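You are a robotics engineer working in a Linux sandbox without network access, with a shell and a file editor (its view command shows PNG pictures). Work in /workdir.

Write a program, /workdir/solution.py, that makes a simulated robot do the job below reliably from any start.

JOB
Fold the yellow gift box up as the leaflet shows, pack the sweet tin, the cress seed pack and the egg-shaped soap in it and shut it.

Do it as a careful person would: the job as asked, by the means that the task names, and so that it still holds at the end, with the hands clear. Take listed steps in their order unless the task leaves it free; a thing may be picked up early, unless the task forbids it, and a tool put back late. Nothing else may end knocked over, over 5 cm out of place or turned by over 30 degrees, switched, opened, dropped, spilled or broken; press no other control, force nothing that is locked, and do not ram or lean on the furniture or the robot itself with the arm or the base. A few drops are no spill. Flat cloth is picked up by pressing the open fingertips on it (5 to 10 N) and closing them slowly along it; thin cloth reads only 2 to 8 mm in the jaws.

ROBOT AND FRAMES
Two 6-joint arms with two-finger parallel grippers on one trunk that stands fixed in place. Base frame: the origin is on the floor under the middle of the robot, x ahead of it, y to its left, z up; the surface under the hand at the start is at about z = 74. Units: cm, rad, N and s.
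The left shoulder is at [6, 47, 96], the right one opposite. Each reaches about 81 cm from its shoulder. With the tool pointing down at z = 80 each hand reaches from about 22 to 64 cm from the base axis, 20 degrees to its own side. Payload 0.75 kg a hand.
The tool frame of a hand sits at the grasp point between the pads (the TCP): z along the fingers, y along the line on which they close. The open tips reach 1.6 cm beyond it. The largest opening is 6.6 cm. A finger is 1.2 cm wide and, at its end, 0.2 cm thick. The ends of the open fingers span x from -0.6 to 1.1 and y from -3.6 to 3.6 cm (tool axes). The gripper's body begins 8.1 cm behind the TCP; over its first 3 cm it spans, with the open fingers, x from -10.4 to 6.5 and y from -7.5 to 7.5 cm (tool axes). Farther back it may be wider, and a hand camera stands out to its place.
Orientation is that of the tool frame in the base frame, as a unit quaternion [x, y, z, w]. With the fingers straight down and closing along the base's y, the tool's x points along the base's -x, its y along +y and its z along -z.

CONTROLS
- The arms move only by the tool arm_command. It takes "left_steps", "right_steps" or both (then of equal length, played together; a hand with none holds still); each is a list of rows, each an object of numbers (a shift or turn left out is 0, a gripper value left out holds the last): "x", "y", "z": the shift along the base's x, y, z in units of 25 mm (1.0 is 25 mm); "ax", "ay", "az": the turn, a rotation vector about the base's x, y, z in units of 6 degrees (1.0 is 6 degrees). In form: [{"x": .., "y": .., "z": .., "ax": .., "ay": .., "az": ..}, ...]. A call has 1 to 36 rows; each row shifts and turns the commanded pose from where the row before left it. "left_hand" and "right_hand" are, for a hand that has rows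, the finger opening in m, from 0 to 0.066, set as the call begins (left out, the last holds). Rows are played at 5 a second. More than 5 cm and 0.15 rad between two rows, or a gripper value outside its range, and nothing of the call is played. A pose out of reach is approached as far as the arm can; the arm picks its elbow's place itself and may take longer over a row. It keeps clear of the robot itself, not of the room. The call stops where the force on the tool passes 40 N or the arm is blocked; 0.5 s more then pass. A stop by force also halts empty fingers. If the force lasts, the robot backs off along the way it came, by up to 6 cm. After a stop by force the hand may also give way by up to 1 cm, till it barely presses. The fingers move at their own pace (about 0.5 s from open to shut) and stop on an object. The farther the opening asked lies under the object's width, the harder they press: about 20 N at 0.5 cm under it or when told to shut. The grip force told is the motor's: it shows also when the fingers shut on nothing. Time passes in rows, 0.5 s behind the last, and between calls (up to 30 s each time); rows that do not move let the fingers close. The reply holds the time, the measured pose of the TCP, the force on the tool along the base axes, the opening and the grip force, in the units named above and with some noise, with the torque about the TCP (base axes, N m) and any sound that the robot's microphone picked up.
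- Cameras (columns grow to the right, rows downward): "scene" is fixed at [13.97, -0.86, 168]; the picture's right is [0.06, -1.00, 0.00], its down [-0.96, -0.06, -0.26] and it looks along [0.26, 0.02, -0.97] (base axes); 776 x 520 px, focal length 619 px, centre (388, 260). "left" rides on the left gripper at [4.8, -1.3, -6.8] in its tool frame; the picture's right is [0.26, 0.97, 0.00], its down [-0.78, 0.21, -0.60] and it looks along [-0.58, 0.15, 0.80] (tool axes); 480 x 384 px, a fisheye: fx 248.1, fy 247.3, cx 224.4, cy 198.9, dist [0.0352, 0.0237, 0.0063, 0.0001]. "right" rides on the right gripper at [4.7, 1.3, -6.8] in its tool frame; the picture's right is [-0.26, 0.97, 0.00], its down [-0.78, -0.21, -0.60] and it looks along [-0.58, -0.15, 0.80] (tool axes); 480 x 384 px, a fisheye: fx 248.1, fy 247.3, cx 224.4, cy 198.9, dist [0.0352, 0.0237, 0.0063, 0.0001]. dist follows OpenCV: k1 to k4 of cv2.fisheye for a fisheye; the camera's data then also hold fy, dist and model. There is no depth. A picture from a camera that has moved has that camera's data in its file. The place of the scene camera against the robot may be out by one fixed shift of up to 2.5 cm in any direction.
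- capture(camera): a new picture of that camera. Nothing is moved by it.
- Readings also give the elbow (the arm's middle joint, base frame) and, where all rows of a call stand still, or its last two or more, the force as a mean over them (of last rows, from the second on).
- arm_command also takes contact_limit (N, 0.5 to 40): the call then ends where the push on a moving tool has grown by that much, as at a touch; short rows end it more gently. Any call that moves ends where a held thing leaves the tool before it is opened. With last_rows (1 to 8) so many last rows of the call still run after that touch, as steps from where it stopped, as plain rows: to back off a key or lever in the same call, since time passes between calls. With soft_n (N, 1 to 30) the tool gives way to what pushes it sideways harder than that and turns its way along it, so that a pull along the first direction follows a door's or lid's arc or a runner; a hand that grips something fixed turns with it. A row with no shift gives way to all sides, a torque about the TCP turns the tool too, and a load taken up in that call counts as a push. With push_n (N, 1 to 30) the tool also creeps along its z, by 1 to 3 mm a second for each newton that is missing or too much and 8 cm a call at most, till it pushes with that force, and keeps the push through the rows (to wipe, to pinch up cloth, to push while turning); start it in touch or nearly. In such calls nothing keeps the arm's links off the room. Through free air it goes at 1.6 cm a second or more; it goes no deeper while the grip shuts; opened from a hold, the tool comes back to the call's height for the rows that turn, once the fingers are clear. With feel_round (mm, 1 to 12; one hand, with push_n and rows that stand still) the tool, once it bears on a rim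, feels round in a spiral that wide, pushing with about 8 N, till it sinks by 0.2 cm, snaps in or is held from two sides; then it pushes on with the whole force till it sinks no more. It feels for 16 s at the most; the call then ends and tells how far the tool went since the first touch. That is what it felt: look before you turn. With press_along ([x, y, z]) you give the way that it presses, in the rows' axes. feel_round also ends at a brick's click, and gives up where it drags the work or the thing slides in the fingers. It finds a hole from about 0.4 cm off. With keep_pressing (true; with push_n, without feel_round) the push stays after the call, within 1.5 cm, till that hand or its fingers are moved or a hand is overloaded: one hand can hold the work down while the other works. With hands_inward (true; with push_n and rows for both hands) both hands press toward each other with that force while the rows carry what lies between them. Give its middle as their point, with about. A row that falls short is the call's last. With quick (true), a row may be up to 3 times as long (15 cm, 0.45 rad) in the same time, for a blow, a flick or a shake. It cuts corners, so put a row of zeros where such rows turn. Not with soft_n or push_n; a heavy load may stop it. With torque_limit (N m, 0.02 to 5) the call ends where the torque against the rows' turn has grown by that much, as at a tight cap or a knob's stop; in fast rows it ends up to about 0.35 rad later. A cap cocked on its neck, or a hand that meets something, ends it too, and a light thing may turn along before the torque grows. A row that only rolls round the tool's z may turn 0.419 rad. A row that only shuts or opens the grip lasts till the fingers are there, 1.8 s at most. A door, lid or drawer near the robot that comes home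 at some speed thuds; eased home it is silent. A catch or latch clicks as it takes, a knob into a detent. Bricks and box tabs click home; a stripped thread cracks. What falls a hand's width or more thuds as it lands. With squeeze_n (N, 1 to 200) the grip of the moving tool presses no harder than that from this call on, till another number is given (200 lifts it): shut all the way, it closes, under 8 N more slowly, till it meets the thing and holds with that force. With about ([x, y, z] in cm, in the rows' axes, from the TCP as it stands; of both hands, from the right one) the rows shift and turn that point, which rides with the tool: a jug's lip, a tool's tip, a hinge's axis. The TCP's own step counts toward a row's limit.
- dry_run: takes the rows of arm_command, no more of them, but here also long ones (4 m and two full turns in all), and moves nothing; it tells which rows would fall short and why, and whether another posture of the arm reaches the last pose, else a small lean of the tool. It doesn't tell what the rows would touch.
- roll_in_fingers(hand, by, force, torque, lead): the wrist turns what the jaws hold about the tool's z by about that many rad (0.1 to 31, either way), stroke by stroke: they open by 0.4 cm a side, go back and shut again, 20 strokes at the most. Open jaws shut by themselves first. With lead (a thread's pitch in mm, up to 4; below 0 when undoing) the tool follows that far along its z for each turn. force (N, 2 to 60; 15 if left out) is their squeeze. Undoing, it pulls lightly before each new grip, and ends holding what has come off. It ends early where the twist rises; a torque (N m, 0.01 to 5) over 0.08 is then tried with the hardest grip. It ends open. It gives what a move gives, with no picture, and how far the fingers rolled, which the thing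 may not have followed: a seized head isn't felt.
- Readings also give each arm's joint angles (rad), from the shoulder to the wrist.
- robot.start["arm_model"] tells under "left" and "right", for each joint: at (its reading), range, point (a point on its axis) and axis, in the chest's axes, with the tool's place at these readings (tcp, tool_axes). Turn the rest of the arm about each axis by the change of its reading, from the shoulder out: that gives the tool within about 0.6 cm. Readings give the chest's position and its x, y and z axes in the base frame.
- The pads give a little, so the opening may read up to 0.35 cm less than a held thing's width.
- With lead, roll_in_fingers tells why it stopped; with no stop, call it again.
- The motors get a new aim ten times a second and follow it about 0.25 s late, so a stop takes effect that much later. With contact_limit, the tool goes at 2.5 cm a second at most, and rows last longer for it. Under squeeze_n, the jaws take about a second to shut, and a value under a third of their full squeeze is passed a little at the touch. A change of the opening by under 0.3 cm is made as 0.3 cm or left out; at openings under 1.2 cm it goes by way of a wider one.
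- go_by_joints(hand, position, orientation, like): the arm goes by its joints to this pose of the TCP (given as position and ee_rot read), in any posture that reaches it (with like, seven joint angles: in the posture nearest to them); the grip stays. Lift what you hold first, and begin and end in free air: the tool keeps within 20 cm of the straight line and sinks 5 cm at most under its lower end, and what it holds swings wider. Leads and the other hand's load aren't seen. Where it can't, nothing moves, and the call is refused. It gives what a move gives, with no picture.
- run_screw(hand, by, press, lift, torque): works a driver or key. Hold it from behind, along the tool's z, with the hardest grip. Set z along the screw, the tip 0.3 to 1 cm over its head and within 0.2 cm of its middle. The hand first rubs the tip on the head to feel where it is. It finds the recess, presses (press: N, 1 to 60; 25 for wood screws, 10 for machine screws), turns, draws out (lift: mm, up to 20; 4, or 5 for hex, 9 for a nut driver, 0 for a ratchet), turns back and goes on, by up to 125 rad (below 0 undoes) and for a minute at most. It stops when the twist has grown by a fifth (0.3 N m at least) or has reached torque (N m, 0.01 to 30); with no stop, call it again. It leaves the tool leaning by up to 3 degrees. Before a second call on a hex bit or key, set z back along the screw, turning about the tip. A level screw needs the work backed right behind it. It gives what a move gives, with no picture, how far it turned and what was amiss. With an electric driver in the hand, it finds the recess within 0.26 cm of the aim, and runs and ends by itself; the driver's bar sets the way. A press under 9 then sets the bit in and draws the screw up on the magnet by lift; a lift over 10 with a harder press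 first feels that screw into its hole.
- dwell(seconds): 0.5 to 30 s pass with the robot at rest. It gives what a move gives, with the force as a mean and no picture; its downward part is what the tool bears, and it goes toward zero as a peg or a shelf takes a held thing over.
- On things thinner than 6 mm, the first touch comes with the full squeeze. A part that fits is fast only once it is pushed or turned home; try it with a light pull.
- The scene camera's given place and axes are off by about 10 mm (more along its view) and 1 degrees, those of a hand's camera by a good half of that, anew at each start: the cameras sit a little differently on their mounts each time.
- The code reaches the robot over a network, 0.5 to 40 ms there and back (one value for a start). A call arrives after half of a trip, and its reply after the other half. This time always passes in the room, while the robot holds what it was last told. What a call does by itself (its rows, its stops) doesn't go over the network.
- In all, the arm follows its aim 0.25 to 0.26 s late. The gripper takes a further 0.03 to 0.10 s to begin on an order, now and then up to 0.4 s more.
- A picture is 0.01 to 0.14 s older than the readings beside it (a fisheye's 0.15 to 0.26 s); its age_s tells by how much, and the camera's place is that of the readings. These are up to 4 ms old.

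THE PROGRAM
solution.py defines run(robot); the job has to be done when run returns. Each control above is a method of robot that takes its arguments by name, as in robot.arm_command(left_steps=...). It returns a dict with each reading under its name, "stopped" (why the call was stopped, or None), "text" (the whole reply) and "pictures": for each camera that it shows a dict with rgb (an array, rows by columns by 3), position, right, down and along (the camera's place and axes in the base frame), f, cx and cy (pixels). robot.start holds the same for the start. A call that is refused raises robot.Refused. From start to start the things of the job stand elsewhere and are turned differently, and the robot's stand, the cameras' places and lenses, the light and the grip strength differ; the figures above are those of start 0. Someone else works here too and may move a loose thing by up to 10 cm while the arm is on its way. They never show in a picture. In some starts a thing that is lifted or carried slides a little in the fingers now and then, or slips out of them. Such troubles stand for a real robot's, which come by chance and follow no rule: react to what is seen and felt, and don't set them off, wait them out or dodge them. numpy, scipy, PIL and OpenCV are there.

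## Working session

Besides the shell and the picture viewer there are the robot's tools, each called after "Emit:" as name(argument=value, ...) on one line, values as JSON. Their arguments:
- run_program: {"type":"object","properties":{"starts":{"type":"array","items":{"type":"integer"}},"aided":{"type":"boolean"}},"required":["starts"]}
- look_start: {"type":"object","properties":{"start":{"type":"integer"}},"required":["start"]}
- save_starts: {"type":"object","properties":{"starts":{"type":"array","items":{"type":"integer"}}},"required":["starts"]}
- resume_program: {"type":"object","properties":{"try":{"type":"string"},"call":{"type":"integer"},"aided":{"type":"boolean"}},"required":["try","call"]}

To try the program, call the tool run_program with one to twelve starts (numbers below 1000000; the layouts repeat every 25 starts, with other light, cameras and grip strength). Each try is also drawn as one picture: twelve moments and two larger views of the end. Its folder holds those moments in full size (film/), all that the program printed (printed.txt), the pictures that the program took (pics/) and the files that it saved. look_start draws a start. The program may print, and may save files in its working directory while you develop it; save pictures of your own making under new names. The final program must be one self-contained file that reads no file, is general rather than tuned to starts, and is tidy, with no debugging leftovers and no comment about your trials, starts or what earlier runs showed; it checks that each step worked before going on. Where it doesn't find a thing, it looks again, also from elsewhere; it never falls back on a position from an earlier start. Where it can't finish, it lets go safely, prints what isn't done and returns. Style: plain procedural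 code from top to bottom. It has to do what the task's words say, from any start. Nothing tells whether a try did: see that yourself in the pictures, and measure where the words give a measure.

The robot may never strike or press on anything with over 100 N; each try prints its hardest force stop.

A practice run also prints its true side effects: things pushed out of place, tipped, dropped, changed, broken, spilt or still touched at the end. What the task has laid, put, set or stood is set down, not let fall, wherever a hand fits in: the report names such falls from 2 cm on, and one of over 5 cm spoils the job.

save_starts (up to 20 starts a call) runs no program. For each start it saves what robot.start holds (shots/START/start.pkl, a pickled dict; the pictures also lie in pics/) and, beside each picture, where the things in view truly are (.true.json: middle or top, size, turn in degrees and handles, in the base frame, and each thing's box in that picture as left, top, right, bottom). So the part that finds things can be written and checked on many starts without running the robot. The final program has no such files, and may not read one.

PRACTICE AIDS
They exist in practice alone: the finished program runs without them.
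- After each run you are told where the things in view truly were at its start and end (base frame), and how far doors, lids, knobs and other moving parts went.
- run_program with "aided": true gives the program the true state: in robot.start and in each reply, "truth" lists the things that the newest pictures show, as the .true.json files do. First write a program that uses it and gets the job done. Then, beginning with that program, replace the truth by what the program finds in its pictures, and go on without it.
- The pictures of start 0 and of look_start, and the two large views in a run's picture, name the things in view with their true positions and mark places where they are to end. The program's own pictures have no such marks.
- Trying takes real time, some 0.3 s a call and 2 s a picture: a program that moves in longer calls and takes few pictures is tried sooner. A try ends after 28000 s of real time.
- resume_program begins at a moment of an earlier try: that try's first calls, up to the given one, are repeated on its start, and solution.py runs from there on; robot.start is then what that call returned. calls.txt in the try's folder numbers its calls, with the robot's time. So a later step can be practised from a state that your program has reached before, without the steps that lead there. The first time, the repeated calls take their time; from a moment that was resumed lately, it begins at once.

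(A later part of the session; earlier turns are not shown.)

View /tmp/a.png

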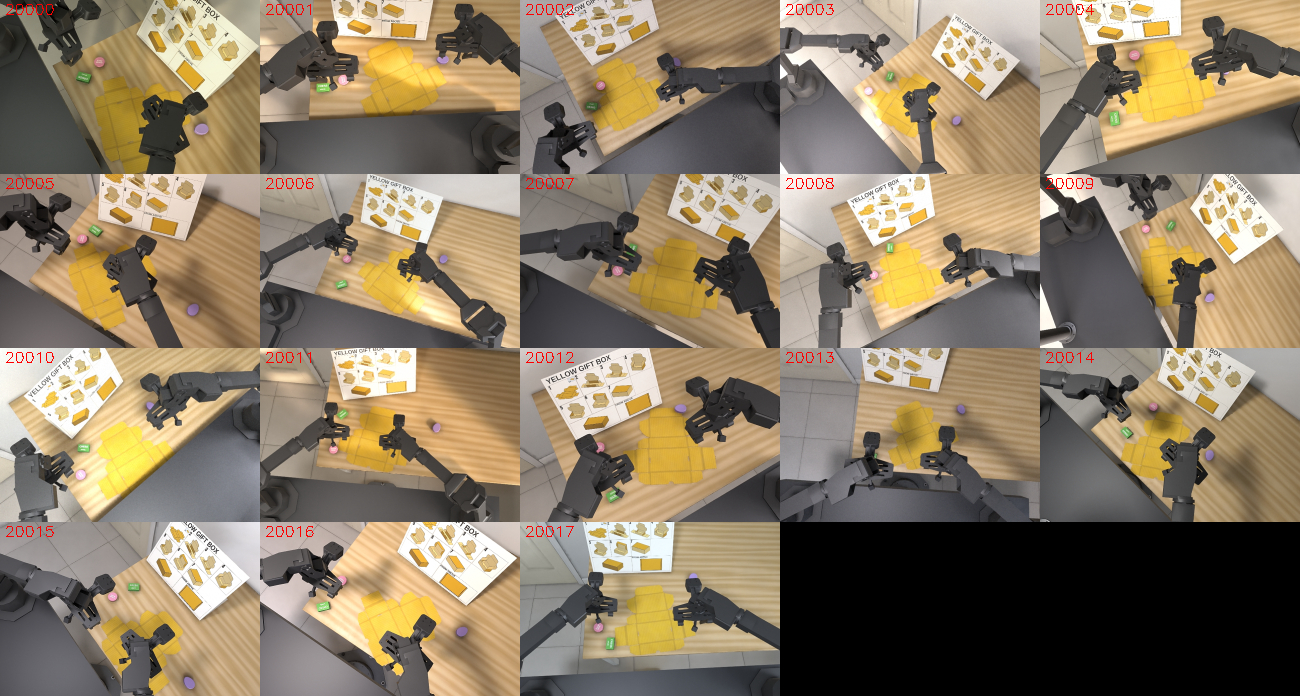

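```bash
cd /workdir && wc -l final/*.py && cat final/a_base.py
```

```text
  281 final/a_base.py
  392 final/b_vision.py
  439 final/c_fold.py
  251 final/d_pack.py
   33 final/dev.py
    7 final/x1.py
   41 final/x2.py
   26 final/x3.py
   11 final/x4.py
   28 final/x5.py
   69 final/z_run.py
 1578 total
"""Fold the yellow gift box, pack the tin, the cress and the soap in it and shut it.

Units are cm, N and s; joint angles are in rad, all other angles in degrees.
A pose is a pair (position, rotation matrix). The box frame has its origin on
the table under the middle of the box's floor: u to the right, v toward the
lid, w up. A side is -1 (left) or +1 (right), so it is also the sign of u.
"""
import itertools
import re
from types import SimpleNamespace

import cv2
import numpy as np
from scipy.ndimage import map_coordinates
from scipy.spatial.transform import Rotation

LEFT, SCENE, RIGHT = -1, 0, 1
NAME = {LEFT: "left", SCENE: "scene", RIGHT: "right"}
X, Y, Z = np.eye(3)
DOWN = np.diag([-1.0, 1.0, -1.0])
TABLE = 74.0
OPEN = 6.6
FINGERTIP = np.array([0.3, 0, 1.6])  # in the tool's axes

LINK = SimpleNamespace()  # the robot, its newest reply and the clicks heard
BOX = SimpleNamespace()   # origin, axes and the angle of each crease
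ARMS = {}                 # side -> what that arm has been told
ERRORS = {}               # camera -> six joint offsets, then its mount's shift and turn


def require(condition, trouble):
    if not condition:
        raise RuntimeError(trouble)


# ---------------------------------------------------------------- geometry

def sind(angle):
    return np.sin(np.radians(angle))


def cosd(angle):
    return np.cos(np.radians(angle))


def unit(vector):
    return vector / (np.linalg.norm(vector, axis=-1, keepdims=True) + 1e-12)


def turn(axis, angle):
    x, y, z = axis
    cross = np.array([[0, -z, y], [z, 0, -x], [-y, x, 0]])
    return np.eye(3) + sind(angle) * cross + (1 - cosd(angle)) * cross @ cross


def turn_by(vector):
    return turn(unit(vector), np.linalg.norm(vector))


def turn_between(first, second):
    return np.degrees(Rotation.from_matrix(second @ first.T).as_rotvec())


def heading(vector):
    return np.degrees(np.arctan2(vector[1], vector[0]))


def frame(z, x):
    """Axes with this z, and their x as near to the given one as can be."""
    z = unit(z)
    x = unit(x - z * (x @ z))
    return np.stack([x, np.cross(z, x), z], 1)


def solve(residuals, x, spread, rounds=4):
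    """Robust Gauss-Newton fit; each unknown is expected within its spread of zero."""
    for _ in range(rounds):
        r = residuals(x)
        slope = np.stack([residuals(x + d) - r for d in np.diag(spread) * 1e-4], 1) * 1e4
        weighted = slope.T / (1 + r * r)
        x = x - spread * np.linalg.solve(weighted @ slope + np.eye(len(x)), weighted @ r + x / spread)
    return x


# ---------------------------------------------------------------- the arms

UPPER_ARM, FOREARM, HAND = np.array([5.955, 0, 30]), 30.0, 19.974
SAG = np.array([0, 3, 3, 15, 15, 0]) / 1000         # rad per N m of the arm's own weight
GIVE = np.array([12, 3.5, 3.5, 13, 15, 45]) / 1000  # rad per N m of a push
STICK = np.array([4, 11, 7.5, 2.5, 2, 5]) / 1000    # rad by which friction holds a joint back
HAND_CORNERS = np.array([corner for part in (
    ((-3, 3), (-7.5, 0, 7.5), (-7.5, -10)),         # finger rail
    ((-10.4, -6), (-2.5, 2.5), (-9.5, -14.5)),      # bracket on the back
    ((6.5,), (-3, 3), (-6.6, -10)),                 # hand camera
    ((-3, 3), (-3, 3), (-14, -18, -22)),            # body
) for corner in itertools.product(*part)])


def shoulder(side):
    return np.array([6, -47.0 * side, 96])


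def arm_chain(side, joints):
    """The tool's pose, and a point on each joint's axis with that axis."""
    q = np.degrees(joints) * [side, 1, 1, side, 1, side]
    waist = turn(Z, q[0])
    elbow = shoulder(side) + waist @ turn(Y, q[1]) @ UPPER_ARM
    forearm = waist @ turn(Y, q[1] + q[2] - 90) @ turn(X, q[3])
    wrist = elbow + FOREARM * forearm[:, 0]
    tool = forearm @ turn(Y, q[4] + 90) @ turn(Z, q[5])
    points = [shoulder(side), shoulder(side), elbow, wrist, wrist, wrist]
    axes = [side * Z, waist[:, 1], waist[:, 1], side * forearm[:, 0], forearm[:, 1], side * tool[:, 2]]
    return (wrist + HAND * tool[:, 2], tool), np.array(points), np.array(axes)


def stretch(side, pose):
    """The line from the shoulder to the wrist."""
    return pose[0] - HAND * pose[1][:, 2] - shoulder(side)


def joints_for(side, pose):
    """The joint angles that give this pose with the elbow up."""
    line = stretch(side, pose)
    far, upper, crook = np.linalg.norm(line), np.linalg.norm(UPPER_ARM), np.arctan2(UPPER_ARM[0], UPPER_ARM[2])
    at_shoulder = np.arccos(np.clip((upper**2 + far**2 - FOREARM**2) / (2 * upper * far), -1, 1))
    at_elbow = np.arccos(np.clip((upper**2 + FOREARM**2 - far**2) / (2 * upper * FOREARM), -1, 1))
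    lift = np.arccos(line[2] / far) - at_shoulder - crook
    bend = np.pi - at_elbow + crook
    m = (turn(Z, heading(line)) @ turn(Y, np.degrees(lift + bend))).T @ pose[1]
    return np.array([side * np.radians(heading(line)), lift, bend, side * np.arctan2(m[1, 2], m[0, 2]),
                     np.arccos(np.clip(m[2, 2], -1, 1)), side * np.arctan2(m[2, 1], -m[2, 0])])


def feasible(side, pose):
    """Whether the arm takes this pose with ease, clear of the table and the trunk."""
    q = joints_for(side, pose)
    x, _, z = (pose[0] + HAND_CORNERS @ pose[1].T).T
    return (20 < np.linalg.norm(stretch(side, pose)) < 56.5 and q[1] < 1.15 and 0.33 < q[4] < 2.05
            and abs(q[3]) < 2.6 and abs(q[5]) < 2.85 and z.min() > TABLE + 2.5
            and np.maximum(x - 18, z - 83).min() > 2.5)


def reading(side):
    reply = LINK.reply
    return (np.array(reply[NAME[side] + "_position"], float),
            Rotation.from_quat(reply[NAME[side] + "_ee_rot"]).as_matrix())


def measured(side):
    """Where the tool truly is: its reading, put right by the joint offsets."""
    return arm_chain(side, joints_for(side, reading(side)) + ERRORS[side][:6])[0]


def width(side):
    return LINK.reply[NAME[side] + "_width"]


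def command_for(side, joints):
    """The pose to command so that the soft joints come to rest at these readings."""
    arm = ARMS[side]
    (place, tool), points, axes = arm_chain(side, joints)
    root, elbow, wrist, along = points[0], points[2], points[3], tool[:, 2]
    weight = np.zeros(6)
    for mass, centre, borne_by in (
            (0.79, root + 0.69 * (elbow - root), 2), (0.73, elbow + 0.625 * (wrist - elbow), 3),
            (0.115, wrist + 4.7 * along, 5), (0.59, wrist + 11.13 * along - 2.42 * tool[:, 0], 6)):
        weight[:borne_by] -= 0.0981 * mass * np.cross(axes, centre - points)[:borne_by, 2]
    push = np.cross(axes, place + 1.6 * along - points) @ arm.load / 100
    return arm_chain(side, joints - SAG * weight + GIVE * push + STICK * arm.drift)[0]


def resync(side, stopped):
    """A stop leaves the arm at ease where it is; after a row that fell short, its command is its reading."""
    arm = ARMS[side]
    arm.aim, arm.drift, arm.load = measured(side), np.zeros(6), np.zeros(3)
    arm.command = command_for(side, joints_for(side, reading(side))) if stopped else reading(side)


def row_to(side, pose, load):
    """The row that takes the command on to this pose, and the push up to 4 N nearer to `load`."""
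    arm = ARMS[side]
    joints = joints_for(side, pose)
    arm.drift = np.clip(arm.drift + (joints - joints_for(side, arm.aim)) / 0.003, -1, 1)
    arm.load = arm.load + np.clip(load - arm.load, -4, 4)
    place, tool = command_for(side, joints - ERRORS[side][:6])
    shift, spin = place - arm.command[0], turn_between(arm.command[1], tool)
    shift = unit(shift) * min(np.linalg.norm(shift), 4.9)
    spin = unit(spin) * min(np.linalg.norm(spin), 8.5)
    arm.aim, arm.command = pose, (arm.command[0] + shift, turn_by(spin) @ arm.command[1])
    return dict(zip(("x", "y", "z", "ax", "ay", "az"), map(float, (*shift / 2.5, *spin / 6))))


def path_between(side, start, end, step):
    """Poses along a straight line. Wide turns go by the joints instead, without sinking below it."""
    marks = [start, end]
    first, last = joints_for(side, start), joints_for(side, end)
    if np.linalg.norm(turn_between(start[1], end[1])) > 57 or abs(last - first).max() > 2.5:
        heights = np.linspace(start[0][2], end[0][2], 7) - TABLE
        marks[1:1] = [raised(arm_chain(side, joints)[0], height)
                      for joints, height in zip(np.linspace(first, last, 7), heights)][1:-1]
    path = []
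    for (a, tool), (b, next_tool) in zip(marks, marks[1:]):
        spin = turn_between(tool, next_tool)
        count = int(max(np.linalg.norm(b - a) / step, np.linalg.norm(spin) / 6.6)) + 1
        path += [(a + (b - a) * t, turn_by(spin * t) @ tool) for t in np.arange(1, count + 1) / count]
    return path


def send(paths, loads, **options):
    """Play one call. Tells in which row it ended early (0 if it ran through), and what stopped it."""
    for side, path in paths.items():
        options[NAME[side] + "_steps"] = [row_to(side, pose, loads[side]) for pose in path]
    LINK.reply = LINK.robot.arm_command(**options)
    LINK.clicks += LINK.reply["text"].count("click")
    stopped = LINK.reply["stopped"] or ""
    short = re.search(r"(?:stopped in|as the arm can:) rows? (\d+)", LINK.reply["text"])
    if not short and not stopped:
        return 0, stopped
    for side in paths:
        resync(side, stopped)
    for side in {LEFT, RIGHT} - set(paths):
        if stopped:  # the hand at rest has eased off too: put it back
            aim, load = ARMS[side].aim, ARMS[side].load
            resync(side, stopped)
            move(side, aim, load=load)
    return int(short.group(1)) if short else 36, stopped


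def move(side, *goals, step=3.0, grip=None, load=None, **options):
    """Take the tool through the goals at step cm a row, ending with the push `load` on what it touches."""
    arm = ARMS[side]
    load = arm.load if load is None else load * np.ones(3)
    path = [pose for start, end in zip((arm.aim, *goals), goals) for pose in path_between(side, start, end, step)]
    path = path or [arm.aim] * 2
    if grip is not None:
        options[NAME[side] + "_hand"] = min(grip, OPEN) / 100
    stops = knocks = 0
    while path:
        path += path[-1:] * (int(np.ceil(abs(load - arm.load).max() / 4)) - len(path))
        row, stopped = send({side: path[:36]}, {side: load}, **options)
        if not row:
            path = path[36:]
            continue
        if "left the tool" in stopped and arm.carrying:
            arm.carrying = False
            return
        stops, knocks = stops + 1, knocks + (stopped != "" and "left the tool" not in stopped)
        require(stops < 6 and knocks < 3, f"the {NAME[side]} hand can't follow its path")
        path = path[row:] or path[-1:] * (stops < 2)
        path = path and path_between(side, arm.aim, path[0], step) + path[1:]


def travel(side, *goals, **options):
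    """A move through free air; where it ends also shows how far the command has crept."""
    move(side, *goals, **options)
    place, tool = ARMS[side].command
    seen = command_for(side, joints_for(side, reading(side)))
    ARMS[side].command = place + (seen[0] - place) / 3, turn_by(turn_between(tool, seen[1]) / 3) @ tool


def wait(seconds):
    LINK.reply = LINK.robot.dwell(seconds=seconds)


def shifted(pose, shift):
    return pose[0] + shift, pose[1]


def backed(pose, distance):
    return shifted(pose, -distance * pose[1][:, 2])


def raised(pose, height):
    """The same pose, but at least this high above the table."""
    return shifted(pose, Z * max(0, TABLE + height - pose[0][2]))


def rest(side):
    travel(side, raised(ARMS[side].aim, 12), (np.array([28, -40.0 * side, 102]), DOWN), grip=OPEN)
```

```bash
cd /workdir && cat final/b_vision.py
```

```text
# ---------------------------------------------------------------- the card

def cut_panels():
    """name -> the panel it hangs on, the way it lies from that, its crease's place and its outline."""
    def mirrored(half):
        return half + [(-u, v) for u, v in half[::-1] if u]

    panels = {
        "floor": (None, X, 0, mirrored([(8.56, -5.11), (8.56, 5.11)])),
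        "front": ("floor", -Y, 5.11, mirrored([(0, -9.15), (0.55, -9.3), (0.93, -9.7), (1.06, -10.21),
                                               (8.34, -10.21), (8.34, -5.11)])),
        "back": ("floor", Y, 5.11, mirrored([(8.34, 5.11), (8.34, 10.29)])),
        "lid": ("back", Y, 10.29, mirrored([(7.79, 10.29), (7.79, 20.26)])),
        "tuck": ("lid", Y, 20.26, mirrored([(7.33, 20.26), (7.33, 22.8), (7.1, 23.75), (6.65, 24.35),
                                            (6.0, 24.8), (5.1, 24.97)]))}
    ear = [(8.34, 5.3), (12.6, 5.3), (12.97, 5.7), (12.95, 8.65), (10.7, 9.97), (8.34, 10.05)]
    for side in (LEFT, RIGHT):
        own = NAME[side] + " "
        for name, parent, crease, outline in (
                ("front ear", "front", 8.34, [(u, -v) for u, v in ear]),
                ("back ear", "back", 8.34, ear),
                ("wall", "floor", 8.56, [(8.56, -5.13), (13.77, -5.13), (13.77, 5.13), (8.56, 5.13)]),
                ("rim", own + "wall", 13.77, [(13.77, -4.85), (14.25, -4.85), (14.25, 4.85), (13.77, 4.85)]),
                ("lining", own + "rim", 14.25, [(14.25, -4.85), (19.27, -4.57), (19.27, 4.57), (14.25, 4.85)]),
                ("wing", "lid", 7.79, [(7.79, 10.4), (9.2, 11.05), (10.7, 12.5), (12.0, 14.5), (12.1, 15.3),
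                                       (12.1, 18.35), (7.79, 19.9)])):
            panels[own + name] = (parent, side * X, crease, [(side * u, v) for u, v in outline])
    return panels


def edge_points(outline):
    """Points along an outline, each paired with one a hair farther along."""
    corners = np.array([(u, v, 0) for u, v in outline])
    pairs = []
    for a, b in zip(corners, np.roll(corners, -1, 0)):
        count = int(np.linalg.norm(b - a) / 0.4) + 1
        pairs += [(a + (b - a) * t, a + (b - a) * (t + 0.01)) for t in (np.arange(count) + 0.5) / count]
    return np.array(pairs)


PANELS = cut_panels()
EDGES = {name: edge_points(panel[3]) for name, panel in PANELS.items()}
PANEL_ENDS = np.cumsum([len(points) for points in EDGES.values()])[:-1]


def panel_frames(folds):
    """Each panel's pose in the box frame, for these crease angles."""
    frames = {None: (0.1 * Z, np.eye(3))}
    for name, (parent, outward, crease, _) in PANELS.items():
        place, axes = frames[parent]
        folded = axes @ turn((outward[1], -outward[0], 0), folds.get(name, 0))
        frames[name] = place + (axes - folded) @ outward * crease, folded
    return frames


def card_edges(origin, axes, folds):
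    frames = panel_frames(folds)
    return origin + np.concatenate([frames[name][0] + EDGES[name] @ frames[name][1].T for name in PANELS]) @ axes.T


# ---------------------------------------------------------------- seeing

WOOD_RED, WOOD_YELLOW = 0.17, 0.27  # the table's log(red / green) and log(green / blue) in white light
CASTS = {}  # camera -> what each of its pictures added to those two ratios


def make_view(camera, picture):
    """A picture as colour ratios. Its `card` is 1 on card, -1 off it and 0 where a dark arm may hide it."""
    view = SimpleNamespace(camera=camera, lens=picture)
    view.mount = picture["position"], frame(np.array(picture["along"]), np.array(picture["right"]))
    if camera != SCENE:
        place, tool = reading(camera)
        view.joints = joints_for(camera, (place, tool))
        view.mount = tool.T @ (view.mount[0] - place), tool.T @ view.mount[1]
    red, green, blue = cv2.split(cv2.GaussianBlur(picture["rgb"].astype(np.float32), (0, 0), 0.7) + 12)
    view.red, view.yellow, view.bright = np.log(red / green), np.log(green / blue), red - 12
    remove_cast(view)
    view.card = np.where((view.yellow > 0.58) & (view.red > -0.02), 1, -1.0 * (view.bright > 100))
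    return view


def remove_cast(view):
    """Take out the camera's colour cast, judged by the bare table in all its pictures so far."""
    table = np.mgrid[24:56:0.7, -50:25:0.7, TABLE:TABLE + 1].reshape(3, -1).T
    pixels, casts = project(view, camera_pose(view), table), CASTS[view.camera]
    red, yellow, bright = (sample(image, pixels) for image in (view.red, view.yellow, view.bright))
    wood = (abs(red - WOOD_RED) < 0.2) & (abs(yellow - WOOD_YELLOW) < 0.23) & (bright > 100)
    if wood.sum() > 400:
        casts.append((np.median(red[wood]) - WOOD_RED, np.median(yellow[wood]) - WOOD_YELLOW))
    too_red, too_yellow = np.median(casts or [(0, 0)], axis=0)
    view.red -= too_red
    view.yellow -= too_yellow


def look(camera):
    LINK.reply = {**LINK.reply, **LINK.robot.capture(camera=NAME[camera])}
    return make_view(camera, LINK.reply["pictures"][NAME[camera]])


def camera_pose(view, errors=None):
    errors = ERRORS[view.camera] if errors is None else errors
    place, axes = view.mount[0] + errors[6:9], turn_by(errors[9:]) @ view.mount[1]
    if view.camera == SCENE:
        return place, axes
    tcp, tool = arm_chain(view.camera, view.joints + errors[:6])[0]
    return tcp + tool @ place, tool @ axes


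def project(view, pose, points):
    """The pixels at which these points show, with the camera at this pose."""
    lens = view.lens
    seen = (points - pose[0]) @ pose[1]
    angle = np.arctan2(np.linalg.norm(seen[..., :2], axis=-1), seen[..., 2])
    if "dist" in lens:
        angle = np.minimum(angle, 1.7)
        radius = angle * np.polyval([*lens["dist"][::-1], 1], angle**2)
    else:
        radius = np.tan(np.minimum(angle, 1.4))
    return [lens["cx"], lens["cy"]] + unit(seen[..., :2]) * radius[..., None] * [lens["f"], lens.get("fy", lens["f"])]


def sample(image, pixels):
    return map_coordinates(image, [pixels[..., 1], pixels[..., 0]], order=1)


def silhouette(view, pixels):
    covered = np.zeros(view.yellow.shape, np.uint8)
    for polygon in np.split(pixels, PANEL_ENDS):
        cv2.fillPoly(covered, [np.round(polygon).astype(np.int32)], 255)
    return covered


def match_outline(view, pose, edges, reach):
    """Pair the model's outline with the steps from card to table seen within reach (cm) of it."""
    pixels, ahead = project(view, pose, edges).transpose(1, 0, 2)
    normals = unit(ahead - pixels)[:, ::-1] * [1, -1]
    for polygon, outward in zip(np.split(pixels, PANEL_ENDS), np.split(normals, PANEL_ENDS)):
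        outward *= np.sign(cv2.contourArea(polygon.astype(np.float32), True))
    covered = silhouette(view, pixels)
    scale = view.lens["f"] / np.linalg.norm(edges[:, 0] - pose[0], axis=1)
    free = [sample(covered, pixels + normals * np.maximum(3, gap * scale)[:, None]) == 0 for gap in (0.2, 0.6)]
    index = np.flatnonzero(free[0] & free[1] & (sample(covered, pixels) > 0))
    pixels, normals, scale = pixels[index], normals[index], scale[index]

    offsets = np.arange(-44, 44.1, 0.5)
    line = pixels[:, None] + normals[:, None] * offsets[:, None]
    yellow, red, bright = (sample(image, line) for image in (view.yellow, view.red, view.bright))
    inside, outside, offsets = yellow[:, :-12], yellow[:, 12:], offsets[6:-6]
    wood = (outside > 0.14) & (outside < 0.58) & (red[:, 12:] > 0) & (bright[:, 12:] > 75)
    drop = yellow[:, 4:-8] - yellow[:, 8:-4]
    peak = (drop >= np.roll(drop, 1, 1)) & (drop > np.roll(drop, -1, 1))
    nearness = 1 - (offsets / np.clip(reach * scale, 2.5, 40)[:, None])**2
    score = np.where(peak & wood & (inside > 0.48) & (inside > outside + 0.25) & (drop > 0.08), drop * nearness, 0)
    rows = np.flatnonzero(score.max(1, initial=0) > 0)
    best = score[rows].argmax(1)
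    before, top, after = (drop[rows, best + k] for k in (-1, 0, 1))
    offset = offsets[best] + 0.25 * (before - after) / (before - 2 * top + after)
    return SimpleNamespace(index=index[rows], pixels=pixels[rows] + normals[rows] * offset[:, None],
                           normals=normals[rows] / scale[rows, None])


def misses(view, pose, edges, match):
    """How far (cm) each matched point of the model lies from the edge seen."""
    return np.sum((project(view, pose, edges[match.index, 0]) - match.pixels) * match.normals, 1)


def fit_outline(views, model, x, spread, reaches):
    """Fit model(x) = (camera poses, card edges) to the views. Also tells how many points agree in each."""
    def residuals(x, size):
        poses, edges = model(x)
        return [misses(view, pose, edges, match) / size for view, pose, match in zip(views, poses, matches)]

    for reach in reaches:
        poses, edges = model(x)
        matches = [match_outline(view, pose, edges, reach) for view, pose in zip(views, poses)]
        x = solve(lambda x: np.concatenate(residuals(x, reach / 3)), x, spread, 3)
    return x, matches, [np.sum(abs(r) < 1) for r in residuals(x, 0.15)]


def search_card(view, folds, yaws):
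    """Roughly where on the table the card shows in this view: its origin and axes."""
    pose = camera_pose(view)
    grid = np.dstack([*np.meshgrid(np.arange(-20, 90, 0.5), np.arange(-70, 70, 0.5)), np.full((280, 220), TABLE)])
    evidence = sample(view.card, project(view, pose, grid)).astype(np.float32)
    found = []
    for yaw in yaws:
        rays = card_edges(BOX.origin, turn(Z, yaw), folds)[:, 0] - pose[0]
        shadow = pose[0] + rays * (TABLE - pose[0][2]) / rays[:, 2:] - BOX.origin
        shape = np.zeros((141, 141), np.float32)
        for polygon in np.split(shadow[:, :2] * 2 + 70, PANEL_ENDS):
            cv2.fillPoly(shape, [np.round(polygon).astype(np.int32)], 1)
        _, score, _, (column, row) = cv2.minMaxLoc(cv2.matchTemplate(evidence, shape, cv2.TM_CCORR))
        found.append((score, yaw, row, column))
    _, yaw, row, column = max(found)
    return grid[row + 70, column + 70], turn(Z, yaw)


def sight_blank(view, yaws):
    """Find the flat blank in one view, trusting the camera's pose only roughly."""
    origin, axes = search_card(view, {}, yaws)
    place, lens_axes = camera_pose(view)

    def model(x):
        return ([(place + x[3] * Z, turn_by(x[4:]) @ lens_axes)],
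                card_edges(origin + [*x[:2], 0], turn(Z, x[2]) @ axes, {}))

    spread = np.array([2, 2, 4, 1, 2, 2, 0.1]) if view.camera != SCENE else np.array([2, 2, 4, 1, 0.01, 0.01, 0.01])
    x, (view.match,), (view.agreeing,) = fit_outline([view], model, np.zeros(7), spread, (2.5, 1.5, 1, 0.5, 0.3))
    return origin + [*x[:2], 0], turn(Z, x[2]) @ axes


def fit_errors(views):
    """Find the errors of the arms and cameras, and the blank's place, that make all views agree."""
    def model(x):
        errors = x[3:].reshape(3, 12)
        return ([camera_pose(view, errors[view.camera + 1]) for view in views],
                card_edges(BOX.origin + [*x[:2], 0], turn(Z, x[2]) @ BOX.axes, {}))

    def residuals(x):
        poses, edges = model(x)
        return np.concatenate([misses(view, pose, edges, view.match) for view, pose in zip(views, poses)])

    of_arm, of_scene = [0.05] * 6 + [0.8] * 3 + [0.6] * 3, [0.05] * 6 + [1.5] * 3 + [1.0] * 3
    spread = np.array([5, 5, 5] + of_arm + of_scene + of_arm) / 3
    x = np.concatenate([np.zeros(3), ERRORS[LEFT], ERRORS[SCENE], ERRORS[RIGHT]])
    for size in (2, 0.5):
        x = solve(lambda x: residuals(x) / size, x, spread, 3)
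    x, _, agreeing = fit_outline(views, model, x, spread, (0.8, 0.4))
    BOX.origin, BOX.axes = BOX.origin + [*x[:2], 0], turn(Z, x[2]) @ BOX.axes
    ERRORS[LEFT], ERRORS[SCENE], ERRORS[RIGHT] = x[3:].reshape(3, 12)
    return agreeing


def viewpoints(side, count):
    """Poses, as unlike each other as can be, from which this hand's camera sees the blank."""
    middle = BOX.origin + 4 * BOX.axes[:, 1]
    poses = []
    for tilt, way, spin in itertools.product((10, 35, 60), range(0, 360, 45), range(0, 360, 30)):
        tool = turn(turn(Z, way) @ X, tilt) @ turn(Z, spin) @ DOWN
        lens, sight = tool @ [4.8, 1.3 * side, -6.8], tool @ unit(np.array([-0.7, -0.18 * side, 0.7]))
        place = middle - 27 * sight - lens
        line = stretch(side, (place, tool))
        place = place - unit(line) * max(0, np.linalg.norm(line) - 53)
        place = np.clip(place, [26, -35, TABLE + 15], [middle[0] + 3, 35, TABLE + 28])
        if sight[2] < -0.5 and unit(middle - place - lens) @ sight > cosd(28) and feasible(side, (place, tool)):
            poses.append((place, tool))
    joints = np.array([joints_for(side, pose) for pose in poses])
    apart = np.linalg.norm((joints[:, None] - joints) * [2, 2, 2, 1, 2, 1], axis=2)
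    chosen = [apart.sum(1).argmin()]
    while len(chosen) < count:
        chosen.append(apart[chosen].min(0).argmax())
    return [poses[i] for i in sorted(chosen, key=lambda i: joints[i, 5])]


def calibrate():
    """Show the flat blank to all three cameras, to learn where they and the fingertips truly are."""
    for _ in range(3):
        views = [look(SCENE)]
        BOX.origin, BOX.axes = sight_blank(views[0], range(0, 360, 3))
        for side in (LEFT, RIGHT):
            for pose in viewpoints(side, 10):
                travel(side, *[pose] * 5)
                views.append(look(side))
            rest(side)
        views.append(look(SCENE))
        for view in views[1:]:
            sight_blank(view, heading(BOX.axes[:, 0]) + np.arange(-15, 16, 3))
        views = [view for view in views if view.agreeing > 60 or view.camera == SCENE]
        agreeing = fit_errors(views)
        for side in (LEFT, RIGHT):
            ARMS[side].aim = measured(side)
        good = [view.camera for view, count in zip(views, agreeing) if count > max(50, 0.6 * view.agreeing)]
        if good.count(SCENE) == 2 and min(good.count(LEFT), good.count(RIGHT)) >= 6:
            return
    require(False, "the cameras don't agree on where the blank lies")


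def fit_box(views, origin, axes, folds):
    """Fit the box's place and its loose creases to the views, from this guess."""
    loose = [name for name in folds if name not in BOX.locked]

    def state(x):
        bent = {name: folds[name] + change for name, change in zip(loose, x[3:])}
        return origin + [*x[:2], 0], turn(Z, x[2]) @ axes, {**folds, **bent}

    poses = [camera_pose(view) for view in views]
    spread = np.array([0.7, 0.7, 3] + [0.8 if name in ("front", "back") else 2.0 for name in loose])
    x, _, agreeing = fit_outline(views, lambda x: (poses, card_edges(*state(x))), 0 * spread, spread,
                                 (2, 2, 1.2, 0.7, 0.4))
    return (sum(agreeing), *state(x))


def find_box(views, folds):
    """Fit the box where it was, unless it clearly fits better somewhere else."""
    found = search_card(views[0], folds, heading(BOX.axes[:, 0]) + np.arange(-45, 46, 5))
    near, afar = (fit_box(views, *guess, folds) for guess in ((BOX.origin, BOX.axes), found))
    return afar if afar[0] > 1.15 * near[0] else near


def locate(*hands):
    """Bring the box's place up to date; returns the crease angles seen."""
    for cameras in ((SCENE, *hands), (SCENE, LEFT, RIGHT)):
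        agreeing, origin, axes, folds = find_box([look(camera) for camera in cameras], BOX.folds)
        if agreeing > 120:
            BOX.origin, BOX.axes = origin, axes
            return folds
    require(False, "the box can't be made out")


def see_lid():
    """Bring the box's place and the lid's angle up to date, wherever the lid may stand."""
    def card_covered(fit):
        edges = card_edges(*fit[1:])[:, 0]
        return sum(view.card[silhouette(view, project(view, camera_pose(view), edges)) > 0].sum() for view in views)

    views = [look(camera) for camera in (SCENE, LEFT, RIGHT)]
    fits = [find_box(views, {**BOX.folds, "lid": guess}) for guess in range(0, 91, 15)]
    agreeing, BOX.origin, BOX.axes, folds = max(fits, key=card_covered)
    require(agreeing > 120, "the lid can't be made out")
    BOX.folds["lid"] = folds["lid"]


THINGS = {"sweet tin": (4.6, 4.6), "cress seed pack": (3.6, 5.5), "soap": (4.0, 5.4)}  # width and length
THING_HEIGHT, TIN_LID_HEIGHT = 1.85, 0.6  # of the tin, only the lid is coloured
PLACES = {}  # thing -> x, y and the heading of its width, as last seen


def thing_colours(view, name):
    """Masks of the pixels that surely, and that perhaps, show this thing."""
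    if name == "cress seed pack":
        return (view.red < -0.2) & (view.yellow > 0.25), (view.red < -0.1) & (view.yellow > 0.12)
    magenta, warm = view.red - view.yellow, view.red + view.yellow > 0.07
    return (magenta > 0.3) & (warm == (name == "sweet tin")), magenta > 0.19


def fit_thing(name, seen, eye):
    """Fit the thing's shape to the points, level with its top, that it hides from the eye."""
    angles = np.arange(0, 360, 10)
    ways = np.stack([cosd(angles), sind(angles)], 1)
    shape = (np.sign(ways.round(3)) if name == "cress seed pack" else ways) * THINGS[name] / 2
    depth = TIN_LID_HEIGHT if name == "sweet tin" else THING_HEIGHT
    extent = (seen @ ways.T).max(0)
    fits = []
    for yaw in (0, 45, 90, 135):
        guess = np.array([*seen.mean(0), yaw])

        def residuals(x):
            top = guess[:2] + x[:2] + shape @ turn(Z, guess[2] + x[2])[:2, :2].T
            foot = top + (eye[:2] - top) * depth / (eye[2] - TABLE - THING_HEIGHT + depth)
            beyond = (np.vstack([top, foot]) @ ways.T).max(0) - extent
            return (beyond - np.clip(beyond.mean(), -0.15, 0.2)) / 0.3

        x = solve(residuals, np.zeros(3), np.array([3, 3, 40.0]), 6)
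        fits.append((0.3 * np.sqrt(np.mean(residuals(x)**2)), tuple(guess + x)))
    return min(fits)


def spot_thing(view, name):
    """Note where the thing lies if this view shows all of it; tells whether it did."""
    pose = camera_pose(view)
    sure, perhaps = thing_colours(view, name)
    sure = cv2.morphologyEx(sure.astype(np.uint8), cv2.MORPH_OPEN, np.ones((3, 3)))
    x, y = np.meshgrid(np.arange(10, 85, 0.15), np.arange(-70, 55, 0.15))
    grid = np.dstack([x, y, np.full_like(x, TABLE + THING_HEIGHT)])
    pixels, fits = project(view, pose, grid).astype(np.float32), []
    for margin in (7, 45):
        count, labels = cv2.connectedComponents(cv2.dilate(sure, np.ones((margin, margin))))
        labels = cv2.remap((labels * perhaps).astype(np.float32), pixels, None, cv2.INTER_NEAREST)
        blobs = (grid[labels == label, :2] for label in range(1, count))
        fits += [fit_thing(name, blob, pose[0]) for blob in blobs if 8 < len(blob) * 0.15**2 < 50]
    if not fits or min(fits)[0] > 0.22:
        return False
    PLACES[name] = np.array(min(fits)[1])
    return True


def find_thing(name):
    """Look for the thing from where the cameras are, then from more and more places."""
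    if any(spot_thing(look(camera), name) for camera in (SCENE, RIGHT, LEFT)):
        return
    rest(LEFT)
    rest(RIGHT)
    for x, y, yaw in ((32, -45, 0), (36, -18, 0), (36, 18, 0), (30, -18, 85), (30, 18, -85), (30, 42, -70)):
        side = RIGHT if y < 0 else LEFT
        travel(side, *[(np.array([x, y, 96.0]), turn(Z, yaw) @ DOWN)] * 3)
        seen = any(spot_thing(look(camera), name) for camera in (side, SCENE))
        rest(side)
        if seen:
            return
    require(False, f"the {name} can't be found")
```

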